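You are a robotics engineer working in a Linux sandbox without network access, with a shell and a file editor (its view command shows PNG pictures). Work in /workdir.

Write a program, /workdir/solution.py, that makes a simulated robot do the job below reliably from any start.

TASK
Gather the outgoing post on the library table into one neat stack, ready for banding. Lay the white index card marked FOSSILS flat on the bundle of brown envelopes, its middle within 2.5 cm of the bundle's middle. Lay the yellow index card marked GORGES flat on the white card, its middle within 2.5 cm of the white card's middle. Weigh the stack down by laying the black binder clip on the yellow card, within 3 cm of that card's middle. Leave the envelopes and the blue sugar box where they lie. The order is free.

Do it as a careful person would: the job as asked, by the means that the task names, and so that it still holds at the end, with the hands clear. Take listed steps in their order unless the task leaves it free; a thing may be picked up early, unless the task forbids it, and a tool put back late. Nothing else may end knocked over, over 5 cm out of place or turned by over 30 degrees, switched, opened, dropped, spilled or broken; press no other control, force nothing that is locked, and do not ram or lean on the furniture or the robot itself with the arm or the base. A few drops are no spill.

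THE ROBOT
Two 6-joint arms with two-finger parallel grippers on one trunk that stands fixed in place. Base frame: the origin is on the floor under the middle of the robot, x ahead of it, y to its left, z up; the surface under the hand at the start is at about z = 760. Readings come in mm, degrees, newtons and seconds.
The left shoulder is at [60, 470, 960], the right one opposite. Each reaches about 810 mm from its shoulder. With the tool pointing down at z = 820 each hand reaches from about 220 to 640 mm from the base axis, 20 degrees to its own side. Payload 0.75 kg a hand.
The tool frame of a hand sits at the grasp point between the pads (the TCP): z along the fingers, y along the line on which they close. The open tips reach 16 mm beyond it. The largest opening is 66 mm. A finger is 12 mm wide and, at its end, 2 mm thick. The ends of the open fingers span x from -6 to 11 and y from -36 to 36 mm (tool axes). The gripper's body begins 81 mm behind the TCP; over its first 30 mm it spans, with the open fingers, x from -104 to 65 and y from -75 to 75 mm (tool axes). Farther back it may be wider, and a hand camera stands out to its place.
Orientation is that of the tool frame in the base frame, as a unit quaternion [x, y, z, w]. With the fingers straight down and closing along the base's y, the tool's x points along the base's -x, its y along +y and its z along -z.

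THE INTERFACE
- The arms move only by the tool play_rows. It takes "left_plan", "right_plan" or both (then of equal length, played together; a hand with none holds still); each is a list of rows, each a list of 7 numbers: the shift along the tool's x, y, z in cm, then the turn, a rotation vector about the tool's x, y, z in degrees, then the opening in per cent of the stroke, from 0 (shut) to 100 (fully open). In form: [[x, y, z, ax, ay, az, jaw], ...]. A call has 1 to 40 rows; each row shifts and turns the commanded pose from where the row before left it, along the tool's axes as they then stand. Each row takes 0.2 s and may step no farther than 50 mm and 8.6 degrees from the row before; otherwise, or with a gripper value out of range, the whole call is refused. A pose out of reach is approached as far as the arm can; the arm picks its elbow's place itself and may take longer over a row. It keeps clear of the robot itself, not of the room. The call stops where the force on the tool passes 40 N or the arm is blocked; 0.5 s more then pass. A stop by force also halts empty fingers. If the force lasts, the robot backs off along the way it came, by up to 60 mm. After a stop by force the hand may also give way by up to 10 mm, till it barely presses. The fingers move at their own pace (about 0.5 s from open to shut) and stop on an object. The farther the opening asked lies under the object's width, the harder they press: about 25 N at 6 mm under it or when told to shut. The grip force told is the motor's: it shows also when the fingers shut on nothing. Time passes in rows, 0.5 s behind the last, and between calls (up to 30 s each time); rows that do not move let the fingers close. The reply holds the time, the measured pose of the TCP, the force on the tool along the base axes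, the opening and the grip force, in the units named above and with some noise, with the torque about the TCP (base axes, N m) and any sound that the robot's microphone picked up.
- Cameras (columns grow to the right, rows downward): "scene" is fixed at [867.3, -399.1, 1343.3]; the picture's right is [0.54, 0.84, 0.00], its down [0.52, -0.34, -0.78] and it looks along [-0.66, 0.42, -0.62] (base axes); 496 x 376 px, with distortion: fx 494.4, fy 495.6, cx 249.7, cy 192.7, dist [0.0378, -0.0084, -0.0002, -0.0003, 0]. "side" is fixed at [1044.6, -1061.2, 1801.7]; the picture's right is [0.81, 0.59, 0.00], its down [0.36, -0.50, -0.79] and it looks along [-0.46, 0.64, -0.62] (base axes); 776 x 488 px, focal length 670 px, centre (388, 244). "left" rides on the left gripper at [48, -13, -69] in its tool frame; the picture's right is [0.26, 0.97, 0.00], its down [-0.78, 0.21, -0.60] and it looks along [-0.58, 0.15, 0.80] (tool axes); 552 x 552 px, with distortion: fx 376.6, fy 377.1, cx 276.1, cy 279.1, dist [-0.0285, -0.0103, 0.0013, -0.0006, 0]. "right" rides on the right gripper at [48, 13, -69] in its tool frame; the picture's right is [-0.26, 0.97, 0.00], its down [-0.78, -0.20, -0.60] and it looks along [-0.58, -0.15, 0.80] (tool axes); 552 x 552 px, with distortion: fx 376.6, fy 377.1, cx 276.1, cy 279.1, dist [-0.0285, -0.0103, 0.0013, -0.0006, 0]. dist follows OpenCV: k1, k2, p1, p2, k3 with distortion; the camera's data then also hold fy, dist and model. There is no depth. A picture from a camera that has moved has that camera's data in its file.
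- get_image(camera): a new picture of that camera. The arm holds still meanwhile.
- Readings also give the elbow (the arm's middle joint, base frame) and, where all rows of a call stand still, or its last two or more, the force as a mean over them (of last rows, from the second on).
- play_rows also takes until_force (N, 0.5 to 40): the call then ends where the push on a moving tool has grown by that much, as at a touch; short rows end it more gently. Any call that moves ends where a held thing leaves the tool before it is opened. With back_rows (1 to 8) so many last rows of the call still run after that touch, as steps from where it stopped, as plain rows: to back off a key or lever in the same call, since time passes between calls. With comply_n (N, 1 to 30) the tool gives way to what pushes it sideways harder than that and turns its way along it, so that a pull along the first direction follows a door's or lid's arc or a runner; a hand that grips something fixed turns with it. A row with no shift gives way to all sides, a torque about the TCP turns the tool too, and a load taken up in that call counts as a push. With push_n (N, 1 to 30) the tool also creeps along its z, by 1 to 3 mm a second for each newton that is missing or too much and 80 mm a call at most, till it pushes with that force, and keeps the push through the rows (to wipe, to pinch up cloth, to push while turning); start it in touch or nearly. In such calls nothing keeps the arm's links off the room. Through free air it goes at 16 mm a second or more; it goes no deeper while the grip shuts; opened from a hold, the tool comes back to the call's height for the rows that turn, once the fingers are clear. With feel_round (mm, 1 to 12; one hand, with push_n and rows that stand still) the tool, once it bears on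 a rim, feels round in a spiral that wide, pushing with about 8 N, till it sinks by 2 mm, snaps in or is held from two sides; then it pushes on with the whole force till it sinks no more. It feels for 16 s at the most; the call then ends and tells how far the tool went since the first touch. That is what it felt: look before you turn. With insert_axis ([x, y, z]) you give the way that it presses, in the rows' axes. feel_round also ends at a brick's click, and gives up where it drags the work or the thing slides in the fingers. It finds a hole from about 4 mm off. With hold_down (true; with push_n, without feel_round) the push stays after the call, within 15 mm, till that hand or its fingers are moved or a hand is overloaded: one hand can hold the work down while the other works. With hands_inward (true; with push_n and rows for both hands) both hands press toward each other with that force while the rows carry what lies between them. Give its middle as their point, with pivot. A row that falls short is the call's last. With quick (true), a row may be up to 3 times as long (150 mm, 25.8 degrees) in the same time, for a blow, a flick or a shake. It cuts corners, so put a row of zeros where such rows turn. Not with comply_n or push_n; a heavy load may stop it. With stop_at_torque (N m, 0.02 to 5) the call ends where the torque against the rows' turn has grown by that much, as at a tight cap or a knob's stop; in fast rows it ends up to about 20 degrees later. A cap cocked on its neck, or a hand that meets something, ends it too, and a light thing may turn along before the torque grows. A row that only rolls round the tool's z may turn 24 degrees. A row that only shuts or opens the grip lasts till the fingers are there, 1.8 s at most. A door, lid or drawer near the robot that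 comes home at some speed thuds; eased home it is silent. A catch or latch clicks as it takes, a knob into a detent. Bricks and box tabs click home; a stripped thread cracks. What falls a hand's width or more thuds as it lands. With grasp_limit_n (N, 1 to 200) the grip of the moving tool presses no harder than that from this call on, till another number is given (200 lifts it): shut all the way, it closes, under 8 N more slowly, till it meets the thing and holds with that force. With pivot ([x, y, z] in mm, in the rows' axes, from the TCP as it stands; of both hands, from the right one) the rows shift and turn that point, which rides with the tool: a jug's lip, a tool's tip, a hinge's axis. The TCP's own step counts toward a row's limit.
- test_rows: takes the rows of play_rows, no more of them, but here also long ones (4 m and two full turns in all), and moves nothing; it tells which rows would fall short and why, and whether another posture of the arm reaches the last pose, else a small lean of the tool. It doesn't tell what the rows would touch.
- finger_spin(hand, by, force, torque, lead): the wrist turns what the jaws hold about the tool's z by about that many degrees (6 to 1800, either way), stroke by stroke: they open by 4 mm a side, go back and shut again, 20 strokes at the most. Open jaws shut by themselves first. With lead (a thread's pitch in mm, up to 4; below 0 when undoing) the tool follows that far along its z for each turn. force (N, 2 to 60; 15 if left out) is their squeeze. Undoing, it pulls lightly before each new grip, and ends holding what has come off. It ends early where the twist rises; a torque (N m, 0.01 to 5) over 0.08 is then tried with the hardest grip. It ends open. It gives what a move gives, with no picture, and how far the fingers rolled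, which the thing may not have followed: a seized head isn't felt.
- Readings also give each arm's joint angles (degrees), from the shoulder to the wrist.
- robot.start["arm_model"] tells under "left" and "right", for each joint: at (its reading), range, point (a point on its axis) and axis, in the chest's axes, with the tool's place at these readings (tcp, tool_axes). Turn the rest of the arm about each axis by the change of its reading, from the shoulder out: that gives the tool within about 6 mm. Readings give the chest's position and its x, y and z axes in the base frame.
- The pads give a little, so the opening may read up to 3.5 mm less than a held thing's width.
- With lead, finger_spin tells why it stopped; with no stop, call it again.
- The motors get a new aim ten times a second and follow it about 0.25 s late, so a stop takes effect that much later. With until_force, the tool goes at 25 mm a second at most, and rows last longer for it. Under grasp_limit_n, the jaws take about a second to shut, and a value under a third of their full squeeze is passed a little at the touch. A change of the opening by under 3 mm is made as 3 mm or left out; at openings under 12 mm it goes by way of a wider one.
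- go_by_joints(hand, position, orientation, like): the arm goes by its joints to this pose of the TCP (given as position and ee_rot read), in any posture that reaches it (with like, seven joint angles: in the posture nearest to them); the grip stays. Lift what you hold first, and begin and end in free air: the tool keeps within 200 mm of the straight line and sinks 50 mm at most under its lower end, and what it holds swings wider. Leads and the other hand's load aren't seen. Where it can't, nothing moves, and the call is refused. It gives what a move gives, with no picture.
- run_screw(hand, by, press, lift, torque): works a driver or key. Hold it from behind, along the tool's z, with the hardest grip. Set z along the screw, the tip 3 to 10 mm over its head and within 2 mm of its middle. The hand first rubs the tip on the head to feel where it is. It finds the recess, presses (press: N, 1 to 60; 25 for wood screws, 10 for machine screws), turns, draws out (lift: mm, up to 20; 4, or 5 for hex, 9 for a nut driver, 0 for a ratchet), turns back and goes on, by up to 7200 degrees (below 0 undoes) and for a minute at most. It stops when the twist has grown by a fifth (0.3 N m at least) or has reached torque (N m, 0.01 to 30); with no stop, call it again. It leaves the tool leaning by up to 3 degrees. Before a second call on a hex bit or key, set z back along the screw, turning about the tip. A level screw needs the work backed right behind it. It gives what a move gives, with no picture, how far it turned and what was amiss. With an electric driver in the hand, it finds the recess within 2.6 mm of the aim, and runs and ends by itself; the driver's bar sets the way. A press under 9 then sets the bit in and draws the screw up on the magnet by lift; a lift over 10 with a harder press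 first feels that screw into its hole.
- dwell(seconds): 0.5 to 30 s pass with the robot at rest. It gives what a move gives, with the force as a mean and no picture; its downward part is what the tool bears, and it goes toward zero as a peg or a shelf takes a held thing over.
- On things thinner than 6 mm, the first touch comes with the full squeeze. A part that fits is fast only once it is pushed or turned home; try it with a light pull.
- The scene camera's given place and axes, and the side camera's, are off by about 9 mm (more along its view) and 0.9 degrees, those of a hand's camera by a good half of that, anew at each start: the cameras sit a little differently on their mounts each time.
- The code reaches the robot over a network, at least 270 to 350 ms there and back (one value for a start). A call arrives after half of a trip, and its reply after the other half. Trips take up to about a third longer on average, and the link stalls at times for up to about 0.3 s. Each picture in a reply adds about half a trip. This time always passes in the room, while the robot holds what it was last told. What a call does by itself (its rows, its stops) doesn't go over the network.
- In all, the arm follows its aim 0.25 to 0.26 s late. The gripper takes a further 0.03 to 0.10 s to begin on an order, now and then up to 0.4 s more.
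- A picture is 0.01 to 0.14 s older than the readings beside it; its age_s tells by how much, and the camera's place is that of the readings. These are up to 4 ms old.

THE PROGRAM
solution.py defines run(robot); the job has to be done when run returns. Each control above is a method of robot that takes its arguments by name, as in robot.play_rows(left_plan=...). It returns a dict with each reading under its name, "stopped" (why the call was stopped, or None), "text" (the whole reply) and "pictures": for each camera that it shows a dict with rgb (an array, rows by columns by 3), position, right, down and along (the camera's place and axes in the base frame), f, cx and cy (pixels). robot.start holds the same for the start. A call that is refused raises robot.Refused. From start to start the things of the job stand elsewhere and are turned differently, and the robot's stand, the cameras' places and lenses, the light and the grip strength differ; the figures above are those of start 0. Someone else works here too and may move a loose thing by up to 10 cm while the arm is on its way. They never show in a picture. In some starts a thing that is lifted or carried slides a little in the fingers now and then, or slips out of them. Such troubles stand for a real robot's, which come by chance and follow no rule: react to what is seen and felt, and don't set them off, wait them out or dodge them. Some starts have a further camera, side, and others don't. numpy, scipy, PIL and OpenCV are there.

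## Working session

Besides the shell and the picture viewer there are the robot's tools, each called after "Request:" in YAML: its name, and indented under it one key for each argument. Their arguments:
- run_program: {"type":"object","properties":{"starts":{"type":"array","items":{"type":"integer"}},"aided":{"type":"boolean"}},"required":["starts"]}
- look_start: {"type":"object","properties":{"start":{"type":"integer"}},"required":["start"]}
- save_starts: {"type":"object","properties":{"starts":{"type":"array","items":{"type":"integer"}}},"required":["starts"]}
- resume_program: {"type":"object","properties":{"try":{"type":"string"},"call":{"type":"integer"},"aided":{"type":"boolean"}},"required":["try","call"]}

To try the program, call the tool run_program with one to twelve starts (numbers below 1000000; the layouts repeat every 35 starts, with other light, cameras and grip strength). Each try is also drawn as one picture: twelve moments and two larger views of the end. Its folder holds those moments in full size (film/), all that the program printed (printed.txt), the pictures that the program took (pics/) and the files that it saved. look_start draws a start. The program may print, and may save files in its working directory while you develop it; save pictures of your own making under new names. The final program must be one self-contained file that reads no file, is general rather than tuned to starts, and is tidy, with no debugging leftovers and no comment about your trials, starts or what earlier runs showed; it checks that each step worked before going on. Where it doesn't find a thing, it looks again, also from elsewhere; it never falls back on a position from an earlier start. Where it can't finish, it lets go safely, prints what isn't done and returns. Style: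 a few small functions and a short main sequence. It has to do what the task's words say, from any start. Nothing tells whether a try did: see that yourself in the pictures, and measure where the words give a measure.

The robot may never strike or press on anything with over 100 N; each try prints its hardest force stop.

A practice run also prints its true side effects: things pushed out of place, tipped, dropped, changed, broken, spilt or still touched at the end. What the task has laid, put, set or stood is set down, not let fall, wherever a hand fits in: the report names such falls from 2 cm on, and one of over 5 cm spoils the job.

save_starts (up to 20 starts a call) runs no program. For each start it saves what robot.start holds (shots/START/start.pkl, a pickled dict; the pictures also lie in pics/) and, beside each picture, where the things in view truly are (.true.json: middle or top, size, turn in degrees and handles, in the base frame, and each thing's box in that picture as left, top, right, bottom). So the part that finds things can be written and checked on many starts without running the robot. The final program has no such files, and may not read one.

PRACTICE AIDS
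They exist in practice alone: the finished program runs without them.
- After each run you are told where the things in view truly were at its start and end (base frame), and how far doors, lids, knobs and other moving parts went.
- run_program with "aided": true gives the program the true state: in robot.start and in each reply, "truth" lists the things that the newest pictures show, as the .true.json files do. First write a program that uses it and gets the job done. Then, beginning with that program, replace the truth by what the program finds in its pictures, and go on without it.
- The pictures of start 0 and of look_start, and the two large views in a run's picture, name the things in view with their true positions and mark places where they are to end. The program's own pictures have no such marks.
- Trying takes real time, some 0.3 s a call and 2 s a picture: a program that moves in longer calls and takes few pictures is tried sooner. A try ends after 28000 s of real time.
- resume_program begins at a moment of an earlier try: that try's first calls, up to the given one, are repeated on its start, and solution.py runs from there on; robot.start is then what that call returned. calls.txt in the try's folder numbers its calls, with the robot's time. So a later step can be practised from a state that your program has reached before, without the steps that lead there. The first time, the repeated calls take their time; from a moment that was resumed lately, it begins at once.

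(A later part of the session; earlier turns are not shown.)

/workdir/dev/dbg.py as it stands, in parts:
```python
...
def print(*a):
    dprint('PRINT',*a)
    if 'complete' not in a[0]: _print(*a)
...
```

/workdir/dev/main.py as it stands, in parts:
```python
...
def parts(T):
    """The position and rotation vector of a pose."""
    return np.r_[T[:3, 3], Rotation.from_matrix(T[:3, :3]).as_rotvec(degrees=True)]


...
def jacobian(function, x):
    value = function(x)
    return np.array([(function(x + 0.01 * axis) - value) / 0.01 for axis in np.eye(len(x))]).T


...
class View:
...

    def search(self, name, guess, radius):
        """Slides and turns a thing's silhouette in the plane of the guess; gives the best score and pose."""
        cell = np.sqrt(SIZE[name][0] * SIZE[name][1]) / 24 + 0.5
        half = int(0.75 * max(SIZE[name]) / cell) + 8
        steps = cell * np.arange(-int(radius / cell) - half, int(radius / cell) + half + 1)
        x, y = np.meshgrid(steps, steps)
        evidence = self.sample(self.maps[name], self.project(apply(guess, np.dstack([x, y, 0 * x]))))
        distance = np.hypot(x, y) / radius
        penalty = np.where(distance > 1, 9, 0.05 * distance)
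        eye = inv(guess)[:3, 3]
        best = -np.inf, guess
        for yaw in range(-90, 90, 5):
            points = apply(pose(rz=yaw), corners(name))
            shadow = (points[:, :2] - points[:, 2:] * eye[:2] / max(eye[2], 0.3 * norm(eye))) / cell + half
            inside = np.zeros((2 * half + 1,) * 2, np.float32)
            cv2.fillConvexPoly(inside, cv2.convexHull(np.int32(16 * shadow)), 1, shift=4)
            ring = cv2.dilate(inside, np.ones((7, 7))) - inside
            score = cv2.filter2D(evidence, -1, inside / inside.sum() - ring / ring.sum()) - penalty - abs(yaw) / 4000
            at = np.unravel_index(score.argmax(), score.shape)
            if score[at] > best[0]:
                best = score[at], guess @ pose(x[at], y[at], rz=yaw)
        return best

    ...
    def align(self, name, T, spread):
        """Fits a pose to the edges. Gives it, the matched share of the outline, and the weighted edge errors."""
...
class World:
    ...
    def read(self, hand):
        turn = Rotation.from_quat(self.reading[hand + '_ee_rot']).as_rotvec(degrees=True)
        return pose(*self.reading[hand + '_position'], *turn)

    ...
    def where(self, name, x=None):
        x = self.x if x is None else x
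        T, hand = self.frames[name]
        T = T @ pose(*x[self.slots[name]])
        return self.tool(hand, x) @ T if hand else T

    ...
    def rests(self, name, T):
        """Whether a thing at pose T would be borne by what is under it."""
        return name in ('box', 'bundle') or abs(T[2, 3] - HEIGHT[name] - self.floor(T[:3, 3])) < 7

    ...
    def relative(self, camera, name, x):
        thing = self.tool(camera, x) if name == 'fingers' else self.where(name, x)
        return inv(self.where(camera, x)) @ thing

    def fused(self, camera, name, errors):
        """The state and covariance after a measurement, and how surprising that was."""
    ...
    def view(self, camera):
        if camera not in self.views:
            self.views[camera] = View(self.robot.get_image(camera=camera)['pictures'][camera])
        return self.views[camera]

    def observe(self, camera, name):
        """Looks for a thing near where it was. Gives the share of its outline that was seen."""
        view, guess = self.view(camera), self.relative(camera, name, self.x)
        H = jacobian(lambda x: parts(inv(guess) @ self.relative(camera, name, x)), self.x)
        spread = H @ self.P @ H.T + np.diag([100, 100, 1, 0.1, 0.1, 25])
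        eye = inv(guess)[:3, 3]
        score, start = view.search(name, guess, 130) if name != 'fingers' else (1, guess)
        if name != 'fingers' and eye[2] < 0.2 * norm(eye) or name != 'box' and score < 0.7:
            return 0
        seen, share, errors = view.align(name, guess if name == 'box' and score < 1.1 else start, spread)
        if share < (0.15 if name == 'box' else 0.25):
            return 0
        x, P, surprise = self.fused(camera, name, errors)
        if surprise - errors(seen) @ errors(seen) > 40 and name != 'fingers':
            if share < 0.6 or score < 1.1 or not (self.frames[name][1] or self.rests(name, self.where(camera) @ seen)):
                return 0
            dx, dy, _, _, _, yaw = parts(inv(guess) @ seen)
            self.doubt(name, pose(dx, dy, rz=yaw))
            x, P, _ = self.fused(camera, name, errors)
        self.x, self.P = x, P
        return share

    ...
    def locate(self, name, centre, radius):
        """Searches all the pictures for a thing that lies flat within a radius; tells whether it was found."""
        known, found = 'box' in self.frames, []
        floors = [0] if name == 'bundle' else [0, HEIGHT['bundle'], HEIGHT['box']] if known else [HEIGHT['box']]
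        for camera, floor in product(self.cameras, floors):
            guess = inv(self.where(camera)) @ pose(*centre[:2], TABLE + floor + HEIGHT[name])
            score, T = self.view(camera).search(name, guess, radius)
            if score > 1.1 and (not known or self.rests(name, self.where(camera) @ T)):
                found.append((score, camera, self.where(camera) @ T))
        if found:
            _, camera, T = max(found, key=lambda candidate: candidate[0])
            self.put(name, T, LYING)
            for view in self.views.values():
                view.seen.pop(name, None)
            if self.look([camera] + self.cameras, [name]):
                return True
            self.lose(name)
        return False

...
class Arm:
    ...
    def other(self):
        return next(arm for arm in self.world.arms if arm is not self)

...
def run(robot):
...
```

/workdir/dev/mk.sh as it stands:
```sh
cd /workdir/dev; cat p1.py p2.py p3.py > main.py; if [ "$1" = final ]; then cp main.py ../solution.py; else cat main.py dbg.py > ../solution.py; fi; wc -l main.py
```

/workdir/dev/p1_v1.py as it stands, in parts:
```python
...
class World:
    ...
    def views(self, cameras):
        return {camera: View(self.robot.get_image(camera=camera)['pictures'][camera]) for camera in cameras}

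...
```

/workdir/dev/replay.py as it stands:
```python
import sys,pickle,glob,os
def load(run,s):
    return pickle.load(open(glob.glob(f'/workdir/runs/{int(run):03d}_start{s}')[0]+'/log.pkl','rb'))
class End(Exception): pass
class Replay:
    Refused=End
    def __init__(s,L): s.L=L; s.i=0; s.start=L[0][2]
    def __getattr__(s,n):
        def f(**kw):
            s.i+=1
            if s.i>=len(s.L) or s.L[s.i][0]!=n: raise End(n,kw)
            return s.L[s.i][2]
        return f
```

```bash
cd /workdir/runs/024_start219; grep -v TRUE dbg.txt | cut -c1-230 | tail -32; echo; grep -h JUMP /workdir/runs/02[12]_*/dbg.txt /workdir/runs/01[67]_*/dbg.txt | awk '{print $2,$3}' | sort | uniq -c
```

```text
> lay_card yellow white
> plan_lay
  PLAN lay (0, 30, 6.5)
  reach#36 right [ 363.9 -811.3  904.3] err[-0.4 -1.3  0.6 -0.   0.2 -0.1] q[ -70   31   98 -114  -78  159]
  look#39 sc.bu8 sc.wh9 sc.ye8 si.bu6 si.ye8 le.bu5 le.wh7 | bu(417,-810,772;-15) wh(418,-811,777;-15) ye(417,-812,875;-15) | dTCP l[ 1.4 -2.5  1.9]
  reach#40 right [ 364.4 -808.3  849.9] err[ 0.7  0.9 -0.8 -0.   0.4  0.1] q[ -70   38   99 -112  -75  152]
  look#43 sc.bu8 sc.wh5 sc.ye8 si.bu7 si.wh2 si.ye8 le.bu6 le.wh6 | bu(417,-809,772;-15) wh(418,-811,777;-15) ye(416,-810,821;-16) | dTCP l[ 0.7 -1.4  2. ]
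  reach#44 right [ 363.4 -808.9  837.5] err[-0.6 -0.  -0.9  0.1  0.2 -0.1] q[ -70   40   99 -112  -76  150]
  DEPTH 16 1.8
  grip#45 right 15 gap 9.6 at [ 363.4 -809.3  837.1]
> find yellow
  look#52 sc.bu9 sc.ye9 sc.bo3 si.bu9 si.ye9 si.bo5 ri.bu8 ri.ye8 ri.bo2 le.bu5 le.ye7 le.bo2 | bo(629,-697,814;-46) bu(418,-809,772;-15) ye(419,-810,779;-15) | dTCP r[ 1.2 -0.1  1. ] l[ 2.6 -0.9  1.6]
> find clip
  look#52 si.cl9 sc.cl9 le.cl8 | cl(460,-497,777;-24) | dTCP
> plan_clip yellow
  PLAN r [ 0.  0. -1.] 100
  travel#53 right [ 460.3 -494.4  853.5] err[-0.9 -1.3 -2.1 -0.2  0.4 -0.6] q[ -2  19 105  -2  54 -68]
  look#54 ri.cl8 | cl(461,-497,777;-21) | dTCP
  reach#56 right [ 462.8 -493.9  809.9] err[ 0.2 -0.2 -0.6 -0.2 -0.1 -0.1] q[ -2  24 107  -2  47 -71]
  look#57 ri.cl7 | cl(461,-497,777;-21) | dTCP
  reach#58 right [ 463.4 -493.4  781.5] err[ 0.8 -0.5  1.  -0.1 -0.  -0. ] q[ -2  28 107  -2  43 -71]
  grip#59 right 0 gap 31.0 at [ 463.7 -493.4  781. ]
  look#63 sc.bu9 sc.ye9 ri.ye6 | bu(418,-808,772;-15) ye(418,-809,779;-15) | dTCP r[-1.4 -0.7 -1. ]
  reach#66 right [ 419.3 -804.5  809.4] err[-0.6  0.9 -0.3 -0.2 -0.   0. ] q[ -42   38   81   -2   58 -111]
  grip#68 right 70 gap 45.8 at [ 420.2 -804.8  795.1]
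> find clip
  look#73 sc.bu9 sc.ye9 sc.bo5 sc.cl8 si.bu7 si.ye6 si.bo5 ri.ye8 ri.bo3 ri.cl8 le.bu5 le.ye6 le.bo3 le.cl4 | bo(629,-696,814;-47) bu(418,-808,772;-15) cl(419,-809,794;-21) ye(419,-810,779;-15) | dTCP l[ 1.3 -0.7  2.4]
  travel#74 right [ 299.4 -399.5 1078.8] err[-0.6  0.5 -1.2  0.   0.2 -0.1] q[ 42 -15 109 -34 100 114]
  JUMP left yellow (361,-791,779;-38)
  look#78 sc.bu9 sc.ye9 sc.bo4 sc.cl8 si.bu9 si.ye9 si.bo5 si.cl8 ri.bu8 ri.ye9 ri.bo3 ri.cl6 le.bu6 le.ye6! le.bo4 | bo(630,-696,814;-47) bu(419,-809,772;-15) cl(420,-809,794;-21) ye(361,-791,779;-38) | dTCP r[ 0.   1.6 -0.8] l[ 
PRINT Not in place: the yellow card, the clip
cpu 21

      1 right bundle
      1 scene yellow
```

```bash
cd /workdir/dev; export OMP_NUM_THREADS=1 OPENBLAS_NUM_THREADS=1; cp p1.py p1_v7.py; cat t29.py; cat > t37.py <<'EOF'
import glob,json,numpy as np,collections
R=collections.defaultdict(list)
for f in glob.glob('/workdir/shots/*/pics/000_s*.true.json'):
    cam=json.load(open(f.replace('.true','')))
    T=json.load(open(f)); T=T if isinstance(T,list) else T.get('things',T)
    for th in T:
        if th['name'] in('index card','binder clip','bundle of envelopes'):
            e=np.array(cam['position'])-th['centre']
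            R[f.split('_')[-1].split('.')[0]].append(e@e/cam['f']/e[2])
for k,v in R.items(): print(k,np.percentile(v,[0,50,90,99,100]).round(1))
EOF
python3 t37.py
```

```text
from t15 import *
def test(i,drop=False):
    r=R(); r.start=start(i)
    if drop: r.start['pictures'].pop('side',None)
    w=World(r); w.arms=[Arm(w,h) for h in HANDS]; t=truth(i); out=f'{i} {"side" if "side" in r.start["pictures"] else "----"}'; bad=False
    for n in ('yellow','white','bundle','box','clip'):
        ok=(w.guess_box() or True) if n=='box' else w.locate(n,*w.whereabouts(n))
        if not ok:
            out+=f' {n}:NONE'; bad|=n!='clip'
            if n!='clip': return out,True
            continue
        d=parts(inv(w.where(n))@t[n]); e=norm(d[:2]); a=abs((np.degrees(np.arctan2(*(inv(w.where(n))@t[n])[1::-1,0]))+90)%180-90)
        out+=f' {n[:2]} {e:.0f}/{a:.0f}'; bad|=(e>22 or a>6) if n!='clip' else (e>30 or a>25)
    oh=[overhang(w,n) for n in CARDS]; out+=f' oh {oh[0]:.0f} {oh[1]:.0f}'; bad|=min(oh)<13 or max(oh)>30
    OH.append(oh[0]); CL.append('clip:NONE' not in out)
    return out,bad
OH=[];CL=[]
ids=[i for i in IDS if i>=int(sys.argv[1])]
for i in ids:
    out,bad=test(i,len(sys.argv)>2)
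    if bad: print(out,flush=True)
print(len(ids),'starts; overhang %.1f +- %.1f'%(np.mean(OH),np.std(OH)),'clip seen',sum(CL))
side [1.2 2.  3.1 3.8 4.3]
scene [1.7 2.5 3.4 4.2 4.8]
```

```bash
cd /workdir/dev; export OMP_NUM_THREADS=1 OPENBLAS_NUM_THREADS=1; python3 - <<'EOF'
p=open('p1.py').read()
old='''        view, guess = self.view(camera), self.relative(camera, name, self.x)
        H = jacobian(lambda x: parts(inv(guess) @ self.relative(camera, name, x)), self.x)
        spread = H @ self.P @ H.T + np.diag([100, 100, 1, 0.1, 0.1, 25])
        eye = inv(guess)[:3, 3]
        score, start = view.search(name, guess, 130) if name != 'fingers' else (1, guess)
        if name != 'fingers' and eye[2] < 0.2 * norm(eye) or name != 'box' and score < 0.7:
            return 0
        seen, share, errors = view.align(name, guess if name == 'box' and score < 1.1 else start, spread)
        if share < (0.15 if name == 'box' else 0.25):
            return 0
        x, P, surprise = self.fused(camera, name, errors)
        if surprise - errors(seen) @ errors(seen) > 40 and name != 'fingers':
            if share < 0.6 or score < 1.1 or not (self.frames[name][1] or self.rests(name, self.where(camera) @ seen)):
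                return 0
'''
new='''        view, guess = self.view(camera), self.relative(camera, name, self.x)
        if name != 'fingers' and not view.resolves(guess):
            return 0
        score, start = view.search(name, guess, 130) if name != 'fingers' else (1, guess)
        if name != 'box' and score < 0.7:
            return 0
        H = jacobian(lambda x: parts(inv(guess) @ self.relative(camera, name, x)), self.x)
        spread = H @ self.P @ H.T + np.diag([100, 100, 1, 0.1, 0.1, 25])
        seen, share, errors = view.align(name, guess if name == 'box' and score < 1.1 else start, spread)
        if share < (0.15 if name == 'box' else 0.25):
            return 0
        x, P, surprise = self.fused(camera, name, errors)
        if surprise - errors(seen) @ errors(seen) > 40 and name != 'fingers':
            clearest = share >= max(0.6, *(other.seen.get(name, 0) for other in self.views.values()))
            if not (clearest and score > 1.1 and (self.frames[name][1] or self.rests(name, self.where(camera) @ seen))):
                return 0
'''
assert old in p; p=p.replace(old,new)
old='''    def search(self, name, guess, radius):'''
new='''    def resolves(self, T):
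        """Whether a flat thing at pose T is seen steeply enough, and at under 7 mm a pixel."""
        eye = inv(T)[:3, 3]
        return eye[2] > max(0.2 * norm(eye), eye @ eye / self.focal[0] / 7)

    def search(self, name, guess, radius):'''
assert old in p; p=p.replace(old,new)
old='''            if score > 1.1 and (not known or self.rests(name, self.where(camera) @ T)):
'''
new='''            if score > 1.1 and self.view(camera).resolves(T) and (not known or self.rests(name, self.where(camera) @ T)):
'''
new='''            borne = not known or self.rests(name, self.where(camera) @ T)
            if score > 1.1 and borne and self.view(camera).resolves(T):
'''
assert old in p; p=p.replace(old,new)
open('p1.py','w').write(p)
EOF
sh mk.sh; awk 'length > 120 {print FILENAME": "FNR": "length}' main.py; head -20 t15.py; (time python3 t29.py 0 ) 2>&1 | tail -12
```

```text
907 main.py
import sys,time
from tools import *
exec(open('p1.py').read()+open('p2.py').read()+open('p3.py').read())
np.set_printoptions(suppress=True,linewidth=200,precision=1)
class R:
    Refused=KeyError
def truth(i):
    T=things(i); o={}
    for k,v in T.items(): o[k]=pose(*v['centre'][:2],TABLE+HEIGHT[k]+54*(k in CARDS),rz=v['yaw']+(90 if k=='box' else 0))
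    o['clip']=o['clip']@pose(0,-16.5)
    return o
def setup(i,true=True):
    r=R(); r.start=start(i); w=World(r); w.arms=[Arm(w,h) for h in HANDS]
    if true:
        for k,T in truth(i).items(): w.put(k,T,LYING)
    else:
        for n in ('yellow','white','bundle'): find(w,n)
        w.guess_box()
    return w
def one(i,true=True):
44 side ye 9/0 wh 9/0 bu 16/0 bo 23/0 cl 14/4 oh 20 20
5036 side ye 28/1 wh 11/0 bu 9/0 bo 12/0 cl 7/1 oh 19 20
100 starts; overhang 20.1 +- 0.4 clip seen 98

real	9m25.158s
user	9m24.035s
sys	0m1.433s
```

```bash
cd /workdir/dev; export OMP_NUM_THREADS=1 OPENBLAS_NUM_THREADS=1; cat > t38.py <<'EOF'
import sys,os
from replay import *
run_,s=sys.argv[1:3]
L=load(run_,s); os.chdir('/tmp')
exec(open('/workdir/dev/main.py').read()+open('/workdir/dev/dbg.py').read())
R=Replay(L); R.Refused=KeyError
run(R)
EOF
python3 t38.py 24 219; grep -v TRUE /tmp/dbg.txt | cut -c1-230 | tail -6
```

```text
> find clip
  look#73 sc.bu9 sc.ye9 sc.bo4 sc.cl8 si.bu7 si.ye6 si.bo5 ri.ye8 ri.bo3 ri.cl8 | bo(630,-698,814;-47) bu(417,-809,772;-15) cl(418,-810,794;-21) ye(418,-811,779;-16) | dTCP
  travel#74 right [ 299.6 -400.2 1078.7] err[-0.4 -0.2 -1.3  0.1  0.2 -0.1] q[ 42 -15 109 -34 100 114]
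  look#78 sc.bu9 sc.ye9 sc.bo4 sc.cl8 si.bu9 si.ye9 si.bo5 si.cl8 ri.bu8 ri.ye9 ri.bo3 ri.cl7 | bo(631,-698,814;-47) bu(417,-810,772;-15) cl(418,-810,794;-21) ye(418,-811,779;-16) | dTCP
PRINT The stack is complete.
cpu 16
```

```bash
cd /workdir/dev; sh mk.sh final; md5sum ../solution.py; cp ../solution.py final_v8.py
```

```text
907 main.py
bea9f8f25ff2d0b1199208bdc5ad6ea0  ../solution.py
```

Request:
run_program:
  starts: [254,245,246,250,251,255,256,259,260,261,263,265]

```text
start 254: the program ran to its end; ended at 120 s after 81 calls; force stops 0; side effects: none; picture: runs/025_start254/film.png
truly, at the start (base frame, mm): index card middle [655.0, -662.0, 815.0], turned -45.0 degrees; bundle of envelopes middle [425.0, -811.0, 767.0], turned -15.0 degrees; index card middle [591.0, -726.0, 815.0], turned -45.0 degrees; binder clip middle [460.0, -513.0, 768.0], turned 159.0 degrees; teaspoon middle [226.0, -1103.0, 767.0], turned -130.0 degrees; mug middle [375.0, -1096.0, 807.0], turned -115.0 degrees
truly, at the end (base frame, mm): index card middle [424.0, -812.0, 775.0], turned -15.0 degrees; bundle of envelopes middle [425.0, -811.0, 767.0], turned -15.0 degrees; index card middle [425.0, -813.0, 778.0], turned -15.0 degrees; binder clip middle [419.0, -829.0, 787.0], turned 159.0 degrees
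truly, parts that move: kitchen scale tare button slides from 0 (shut) to 2 (open) mm: -0 at the start, -0 to -0 on the way, -0 at the end; left table drawer slides from 0 (shut) to 281 (open) mm: 0 at the start, 0 to 0 on the way, 0 at the end; kettle switch turns from 0 (shut) to 14 (open) degrees: 0 at the start, 0 to 0 on the way, 0 at the end; middle table drawer slides from 0 (shut) to 281 (open) mm: 0 at the start, 0 to 0 on the way, 0 at the end
The stack is complete.

start 245: the program ran to its end; ended at 110 s after 76 calls; force stops 0; side effects: none; picture: runs/025_start245/film.png
truly, at the start (base frame, mm): index card middle [470.0, 71.0, 815.0], turned 0.0 degrees; bundle of envelopes middle [390.0, -209.0, 767.0], turned 92.0 degrees; index card middle [470.0, -19.0, 815.0], turned 0.0 degrees; binder clip middle [294.0, 8.0, 768.0], turned 76.0 degrees; sugar box middle [483.0, 36.0, 787.0], turned -90.0 degrees; eraser middle [580.0, 256.0, 766.0], turned -90.0 degrees; mug middle [640.0, -360.0, 807.0], turned -70.0 degrees; teaspoon middle [540.0, -470.0, 767.0], turned -85.0 degrees
truly, at the end (base frame, mm): index card middle [392.0, -208.0, 775.0], turned -89.0 degrees; bundle of envelopes middle [390.0, -209.0, 767.0], turned 92.0 degrees; index card middle [393.0, -209.0, 778.0], turned -89.0 degrees; binder clip middle [378.0, -207.0, 787.0], turned 77.0 degrees; teaspoon middle [540.0, -470.0, 767.0], turned -85.0 degrees; mug middle [640.0, -360.0, 807.0], turned -70.0 degrees; eraser middle [580.0, 256.0, 766.0], turned -90.0 degrees
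truly, parts that move: kitchen scale tare button slides from 0 (shut) to 2 (open) mm: -0 at the start, -0 to -0 on the way, -0 at the end; kettle switch turns from 0 (shut) to 14 (open) degrees: 0 at the start, 0 to 0 on the way, 0 at the end
The stack is complete.

start 246: the program ran to its end; ended at 130 s after 85 calls; force stops 0; side effects: none; picture: runs/025_start246/film.png
truly, at the start (base frame, mm): index card middle [470.0, 155.0, 815.0], turned 0.0 degrees; bundle of envelopes middle [422.0, -175.0, 767.0], turned -14.0 degrees; index card middle [470.0, 65.0, 815.0], turned 0.0 degrees; binder clip middle [346.0, 29.0, 768.0], turned -139.0 degrees; sugar box middle [483.0, 120.0, 787.0], turned -90.0 degrees; eraser middle [580.0, 340.0, 766.0], turned -90.0 degrees
truly, at the end (base frame, mm): index card middle [423.0, -177.0, 775.0], turned -14.0 degrees; bundle of envelopes middle [422.0, -175.0, 767.0], turned -14.0 degrees; index card middle [423.0, -178.0, 778.0], turned -15.0 degrees; binder clip middle [434.0, -187.0, 787.0], turned -129.0 degrees; teaspoon middle [540.0, -520.0, 767.0], turned -85.0 degrees; eraser middle [580.0, 340.0, 766.0], turned -90.0 degrees; mug middle [640.0, -410.0, 807.0], turned -70.0 degrees; sugar box middle [483.0, 120.0, 787.0], turned -90.0 degrees
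truly, parts that move: kitchen scale tare button slides from 0 (shut) to 2 (open) mm: -0 at the start, -0 to -0 on the way, -0 at the end; kettle switch turns from 0 (shut) to 14 (open) degrees: 0 at the start, 0 to 0 on the way, 0 at the end
Trouble: the clip is not where it was
The stack is complete.

start 250: the program ran to its end; ended at 109 s after 75 calls; force stops 0; side effects: none; picture: runs/025_start250/film.png
truly, at the start (base frame, mm): index card middle [420.0, 205.0, 815.0], turned 0.0 degrees; bundle of envelopes middle [385.0, -149.0, 767.0], turned -172.0 degrees; index card middle [420.0, 115.0, 815.0], turned 0.0 degrees; binder clip middle [355.0, 10.0, 768.0], turned 30.0 degrees; sugar box middle [433.0, 170.0, 787.0], turned -90.0 degrees; eraser middle [530.0, 390.0, 766.0], turned -90.0 degrees; mug middle [590.0, -260.0, 807.0], turned -70.0 degrees; ink pad middle [750.0, 280.0, 768.0], turned -90.0 degrees; teaspoon middle [490.0, -370.0, 767.0], turned -85.0 degrees; kitchen scale tare button middle [694.0, 35.0, 779.0], slid to -0.0 (shut 0.0, open 2.0)
truly, at the end (base frame, mm): index card middle [385.0, -149.0, 775.0], turned 9.0 degrees; bundle of envelopes middle [385.0, -149.0, 767.0], turned -172.0 degrees; index card middle [386.0, -148.0, 778.0], turned 10.0 degrees; binder clip middle [378.0, -135.0, 787.0], turned 30.0 degrees; teaspoon middle [490.0, -370.0, 767.0], turned -85.0 degrees; eraser middle [530.0, 390.0, 766.0], turned -90.0 degrees; sugar box middle [433.0, 170.0, 787.0], turned -90.0 degrees; mug middle [590.0, -260.0, 807.0], turned -70.0 degrees; book middle [560.0, -580.0, 775.0], turned -179.0 degrees; mug middle [640.0, -400.0, 807.0], turned -120.0 degrees
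truly, parts that move: kitchen scale tare button slides from 0 (shut) to 2 (open) mm: -0 at the start, -0 to -0 on the way, -0 at the end; kettle switch turns from 0 (shut) to 14 (open) degrees: 0 at the start, 0 to 0 on the way, 0 at the end
The stack is complete.

start 251: the program ran to its end; ended at 119 s after 74 calls; force stops 0; side effects: none; picture: runs/025_start251/film.png
truly, at the start (base frame, mm): index card middle [470.0, 75.0, 815.0], turned 0.0 degrees; bundle of envelopes middle [370.0, -211.0, 767.0], turned 67.0 degrees; index card middle [470.0, -15.0, 815.0], turned 0.0 degrees; binder clip middle [274.0, 52.0, 768.0], turned 20.0 degrees; sugar box middle [483.0, 40.0, 787.0], turned -90.0 degrees; middle table drawer middle [411.0, -50.0, 653.0], slid to 0.0 (shut 0.0, open 281.0); mug middle [640.0, -310.0, 807.0], turned -70.0 degrees; eraser middle [580.0, 260.0, 766.0], turned -90.0 degrees; teaspoon middle [540.0, -420.0, 767.0], turned -85.0 degrees; kitchen scale tare button middle [744.0, -15.0, 779.0], slid to -0.0 (shut 0.0, open 2.0); milk jug middle [800.0, -160.0, 810.0], turned 90.0 degrees
truly, at the end (base frame, mm): index card middle [373.0, -211.0, 775.0], turned 68.0 degrees; bundle of envelopes middle [370.0, -211.0, 767.0], turned 67.0 degrees; index card middle [376.0, -209.0, 778.0], turned 69.0 degrees; binder clip middle [371.0, -195.0, 787.0], turned 21.0 degrees; teaspoon middle [540.0, -420.0, 767.0], turned -85.0 degrees; eraser middle [580.0, 260.0, 766.0], turned -90.0 degrees; left table drawer middle [411.0, 483.0, 653.0], slid to 0.0 (shut 0.0, open 281.0)
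truly, parts that move: middle table drawer slides from 0 (shut) to 281 (open) mm: 0 at the start, 0 to 0 on the way, 0 at the end; kitchen scale tare button slides from 0 (shut) to 2 (open) mm: -0 at the start, -0 to -0 on the way, -0 at the end; left table drawer slides from 0 (shut) to 281 (open) mm: 0 at the start, 0 to 0 on the way, 0 at the end; kettle switch turns from 0 (shut) to 14 (open) degrees: 0 at the start, 0 to 0 on the way, 0 at the end
The stack is complete.

start 255: the program ran to its end; ended at 117 s after 79 calls; force stops 0; side effects: none; picture: runs/025_start255/film.png
truly, at the start (base frame, mm): index card middle [470.0, 69.0, 815.0], turned 0.0 degrees; bundle of envelopes middle [385.0, -155.0, 767.0], turned -162.0 degrees; index card middle [470.0, -21.0, 815.0], turned 0.0 degrees; binder clip middle [379.0, 47.0, 768.0], turned 91.0 degrees; sugar box middle [483.0, 34.0, 787.0], turned -90.0 degrees; mug middle [640.0, -360.0, 807.0], turned -70.0 degrees; eraser middle [580.0, 254.0, 766.0], turned -90.0 degrees; teaspoon middle [540.0, -470.0, 767.0], turned -85.0 degrees; kitchen scale tare button middle [744.0, -65.0, 779.0], slid to -0.0 (shut 0.0, open 2.0)
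truly, at the end (base frame, mm): index card middle [387.0, -159.0, 775.0], turned 20.0 degrees; bundle of envelopes middle [385.0, -155.0, 767.0], turned -162.0 degrees; index card middle [388.0, -160.0, 778.0], turned 22.0 degrees; binder clip middle [373.0, -160.0, 787.0], turned 95.0 degrees; teaspoon middle [540.0, -470.0, 767.0], turned -85.0 degrees; mug middle [640.0, -360.0, 807.0], turned -70.0 degrees; eraser middle [580.0, 254.0, 766.0], turned -90.0 degrees
truly, parts that move: kitchen scale tare button slides from 0 (shut) to 2 (open) mm: -0 at the start, -0 to -0 on the way, -0 at the end
The stack is complete.

start 256: the program ran to its end; ended at 125 s after 84 calls; force stops 0; side effects: none; picture: runs/025_start256/film.png
truly, at the start (base frame, mm): index card middle [420.0, 194.0, 815.0], turned 0.0 degrees; bundle of envelopes middle [361.0, -136.0, 767.0], turned -124.0 degrees; index card middle [420.0, 104.0, 815.0], turned 0.0 degrees; binder clip middle [242.0, 80.0, 768.0], turned 55.0 degrees; eraser middle [530.0, 379.0, 766.0], turned -90.0 degrees; sugar box middle [433.0, 159.0, 787.0], turned -90.0 degrees; book middle [570.0, 560.0, 775.0], turned 38.0 degrees; ink pad middle [750.0, 180.0, 768.0], turned -90.0 degrees; hand brush middle [762.0, 608.0, 776.0], turned -86.0 degrees; desk lamp middle [841.0, 390.0, 988.0], turned -78.0 degrees
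truly, at the end (base frame, mm): index card middle [360.0, -137.0, 775.0], turned 57.0 degrees; bundle of envelopes middle [361.0, -136.0, 767.0], turned -125.0 degrees; index card middle [359.0, -137.0, 778.0], turned 58.0 degrees; binder clip middle [347.0, -129.0, 787.0], turned 54.0 degrees; teaspoon middle [490.0, -470.0, 767.0], turned -85.0 degrees; eraser middle [530.0, 379.0, 766.0], turned -90.0 degrees; mug middle [590.0, -360.0, 807.0], turned -70.0 degrees; sugar box middle [433.0, 159.0, 787.0], turned -90.0 degrees; book middle [570.0, 560.0, 775.0], turned 38.0 degrees; mug middle [640.0, -500.0, 807.0], turned -120.0 degrees
truly, parts that move: kitchen scale tare button slides from 0 (shut) to 2 (open) mm: -0 at the start, -0 to -0 on the way, -0 at the end; kettle switch turns from 0 (shut) to 14 (open) degrees: 0 at the start, 0 to 0 on the way, 0 at the end
The stack is complete.

start 259: the program ran to its end; ended at 110 s after 80 calls; force stops 0; side effects: none; picture: runs/025_start259/film.png
truly, at the start (base frame, mm): index card middle [470.0, 8.0, 815.0], turned 0.0 degrees; bundle of envelopes middle [473.0, -213.0, 767.0], turned 5.0 degrees; index card middle [470.0, -82.0, 815.0], turned 0.0 degrees; binder clip middle [373.0, -45.0, 768.0], turned -26.0 degrees; sugar box middle [483.0, -27.0, 787.0], turned -90.0 degrees; eraser middle [580.0, 193.0, 766.0], turned -90.0 degrees; mug middle [640.0, -460.0, 807.0], turned -70.0 degrees
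truly, at the end (base frame, mm): index card middle [474.0, -215.0, 775.0], turned 5.0 degrees; bundle of envelopes middle [473.0, -213.0, 767.0], turned 5.0 degrees; index card middle [474.0, -216.0, 778.0], turned 6.0 degrees; binder clip middle [480.0, -199.0, 787.0], turned -26.0 degrees; mug middle [640.0, -460.0, 807.0], turned -70.0 degrees; teaspoon middle [540.0, -570.0, 767.0], turned -85.0 degrees; book middle [620.0, 460.0, 775.0], turned 38.0 degrees
truly, parts that move: kitchen scale tare button slides from 0 (shut) to 2 (open) mm: -0 at the start, -0 to -0 on the way, -0 at the end; kettle switch turns from 0 (shut) to 14 (open) degrees: 0 at the start, 0 to 0 on the way, 0 at the end
The stack is complete.

start 260: the program ran to its end; ended at 110 s after 80 calls; force stops 0; side effects: none; picture: runs/025_start260/film.png
truly, at the start (base frame, mm): index card middle [478.0, 145.0, 815.0], turned 0.0 degrees; bundle of envelopes middle [453.0, -160.0, 767.0], turned -38.0 degrees; index card middle [478.0, 55.0, 815.0], turned 0.0 degrees; binder clip middle [242.0, -21.0, 768.0], turned -81.0 degrees; sugar box middle [491.0, 110.0, 787.0], turned -90.0 degrees; mug middle [590.0, -360.0, 807.0], turned -70.0 degrees; eraser middle [588.0, 330.0, 766.0], turned -90.0 degrees; kitchen scale tare button middle [694.0, -65.0, 779.0], slid to -0.0 (shut 0.0, open 2.0)
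truly, at the end (base frame, mm): index card middle [454.0, -159.0, 775.0], turned -37.0 degrees; bundle of envelopes middle [453.0, -160.0, 767.0], turned -38.0 degrees; index card middle [454.0, -158.0, 778.0], turned -36.0 degrees; binder clip middle [467.0, -154.0, 787.0], turned -81.0 degrees; teaspoon middle [490.0, -470.0, 767.0], turned -85.0 degrees; mug middle [590.0, -360.0, 807.0], turned -70.0 degrees; eraser middle [588.0, 330.0, 766.0], turned -90.0 degrees; book middle [570.0, 560.0, 775.0], turned 38.0 degrees; mug middle [640.0, -500.0, 807.0], turned -120.0 degrees
truly, parts that move: kitchen scale tare button slides from 0 (shut) to 2 (open) mm: -0 at the start, -0 to -0 on the way, -0 at the end; kettle switch turns from 0 (shut) to 14 (open) degrees: 0 at the start, 0 to 0 on the way, 0 at the end; kettle lid turns from 0 (shut) to 82 (open) degrees: -0 at the start, -0 to -0 on the way, -0 at the end
The stack is complete.

start 261: the program ran to its end; ended at 124 s after 85 calls; force stops 0; side effects: none; picture: runs/025_start261/film.png
truly, at the start (base frame, mm): index card middle [470.0, 128.0, 815.0], turned 0.0 degrees; bundle of envelopes middle [418.0, -176.0, 767.0], turned 151.0 degrees; index card middle [470.0, 38.0, 815.0], turned 0.0 degrees; binder clip middle [348.0, 73.0, 768.0], turned -97.0 degrees; sugar box middle [483.0, 93.0, 787.0], turned -90.0 degrees; eraser middle [580.0, 313.0, 766.0], turned -90.0 degrees; middle table drawer middle [411.0, -50.0, 653.0], slid to 0.0 (shut 0.0, open 281.0); mug middle [640.0, -310.0, 807.0], turned -70.0 degrees; teaspoon middle [540.0, -420.0, 767.0], turned -85.0 degrees; ink pad middle [800.0, 230.0, 768.0], turned -90.0 degrees; kitchen scale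 tare button middle [744.0, -15.0, 779.0], slid to -0.0 (shut 0.0, open 2.0); milk jug middle [800.0, -160.0, 810.0], turned 90.0 degrees; book middle [620.0, 610.0, 775.0], turned 38.0 degrees; kettle switch middle [767.0, -331.0, 798.0], turned to 0.0 degrees (shut 0.0, open 14.0)
truly, at the end (base frame, mm): index card middle [420.0, -175.0, 775.0], turned -28.0 degrees; bundle of envelopes middle [418.0, -176.0, 767.0], turned 151.0 degrees; index card middle [419.0, -174.0, 778.0], turned -28.0 degrees; binder clip middle [436.0, -175.0, 787.0], turned -98.0 degrees; teaspoon middle [540.0, -420.0, 767.0], turned -85.0 degrees; eraser middle [580.0, 313.0, 766.0], turned -90.0 degrees; mug middle [640.0, -310.0, 807.0], turned -70.0 degrees
truly, parts that move: middle table drawer slides from 0 (shut) to 281 (open) mm: 0 at the start, 0 to 0 on the way, 0 at the end; kitchen scale tare button slides from 0 (shut) to 2 (open) mm: -0 at the start, -0 to -0 on the way, -0 at the end; kettle switch turns from 0 (shut) to 14 (open) degrees: 0 at the start, 0 to 0 on the way, 0 at the end
The stack is complete.

start 263: the program ran to its end; ended at 112 s after 81 calls; force stops 0; side effects: none; picture: runs/025_start263/film.png
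truly, at the start (base frame, mm): index card middle [470.0, 158.0, 815.0], turned 0.0 degrees; bundle of envelopes middle [347.0, -95.0, 767.0], turned -168.0 degrees; index card middle [470.0, 68.0, 815.0], turned 0.0 degrees; binder clip middle [381.0, 44.0, 768.0], turned -32.0 degrees; sugar box middle [483.0, 123.0, 787.0], turned -90.0 degrees; eraser middle [580.0, 343.0, 766.0], turned -90.0 degrees; mug middle [640.0, -210.0, 807.0], turned -70.0 degrees
truly, at the end (base frame, mm): index card middle [344.0, -95.0, 775.0], turned 24.0 degrees; bundle of envelopes middle [347.0, -95.0, 767.0], turned -168.0 degrees; index card middle [341.0, -95.0, 778.0], turned 25.0 degrees; binder clip middle [350.0, -83.0, 787.0], turned -32.0 degrees; teaspoon middle [540.0, -320.0, 767.0], turned -85.0 degrees; eraser middle [580.0, 343.0, 766.0], turned -90.0 degrees; sugar box middle [483.0, 123.0, 787.0], turned -90.0 degrees
truly, parts that move: kitchen scale tare button slides from 0 (shut) to 2 (open) mm: -0 at the start, -0 to -0 on the way, -0 at the end; kettle switch turns from 0 (shut) to 14 (open) degrees: 0 at the start, 0 to 0 on the way, 0 at the end
The stack is complete.

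start 265: the program ran to its end; ended at 114 s after 84 calls; force stops 0; side effects: none; picture: runs/025_start265/film.png
truly, at the start (base frame, mm): index card middle [470.0, 163.0, 815.0], turned 0.0 degrees; bundle of envelopes middle [424.0, -169.0, 767.0], turned -179.0 degrees; index card middle [470.0, 73.0, 815.0], turned 0.0 degrees; binder clip middle [287.0, 75.0, 768.0], turned -86.0 degrees; eraser middle [580.0, 348.0, 766.0], turned -90.0 degrees; sugar box middle [483.0, 128.0, 787.0], turned -90.0 degrees; ink pad middle [800.0, 330.0, 768.0], turned -90.0 degrees; kitchen scale tare button middle [744.0, 85.0, 779.0], slid to -0.0 (shut 0.0, open 2.0)
truly, at the end (base frame, mm): index card middle [424.0, -168.0, 775.0], turned 2.0 degrees; bundle of envelopes middle [424.0, -169.0, 767.0], turned -179.0 degrees; index card middle [425.0, -166.0, 778.0], turned 3.0 degrees; binder clip middle [434.0, -163.0, 787.0], turned -86.0 degrees; teaspoon middle [540.0, -320.0, 767.0], turned -85.0 degrees; eraser middle [580.0, 348.0, 766.0], turned -90.0 degrees; sugar box middle [483.0, 128.0, 787.0], turned -90.0 degrees
truly, parts that move: kitchen scale tare button slides from 0 (shut) to 2 (open) mm: -0 at the start, -0 to -0 on the way, -0 at the end; kettle switch turns from 0 (shut) to 14 (open) degrees: 0 at the start, 0 to 0 on the way, 0 at the end
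The stack is complete.
```

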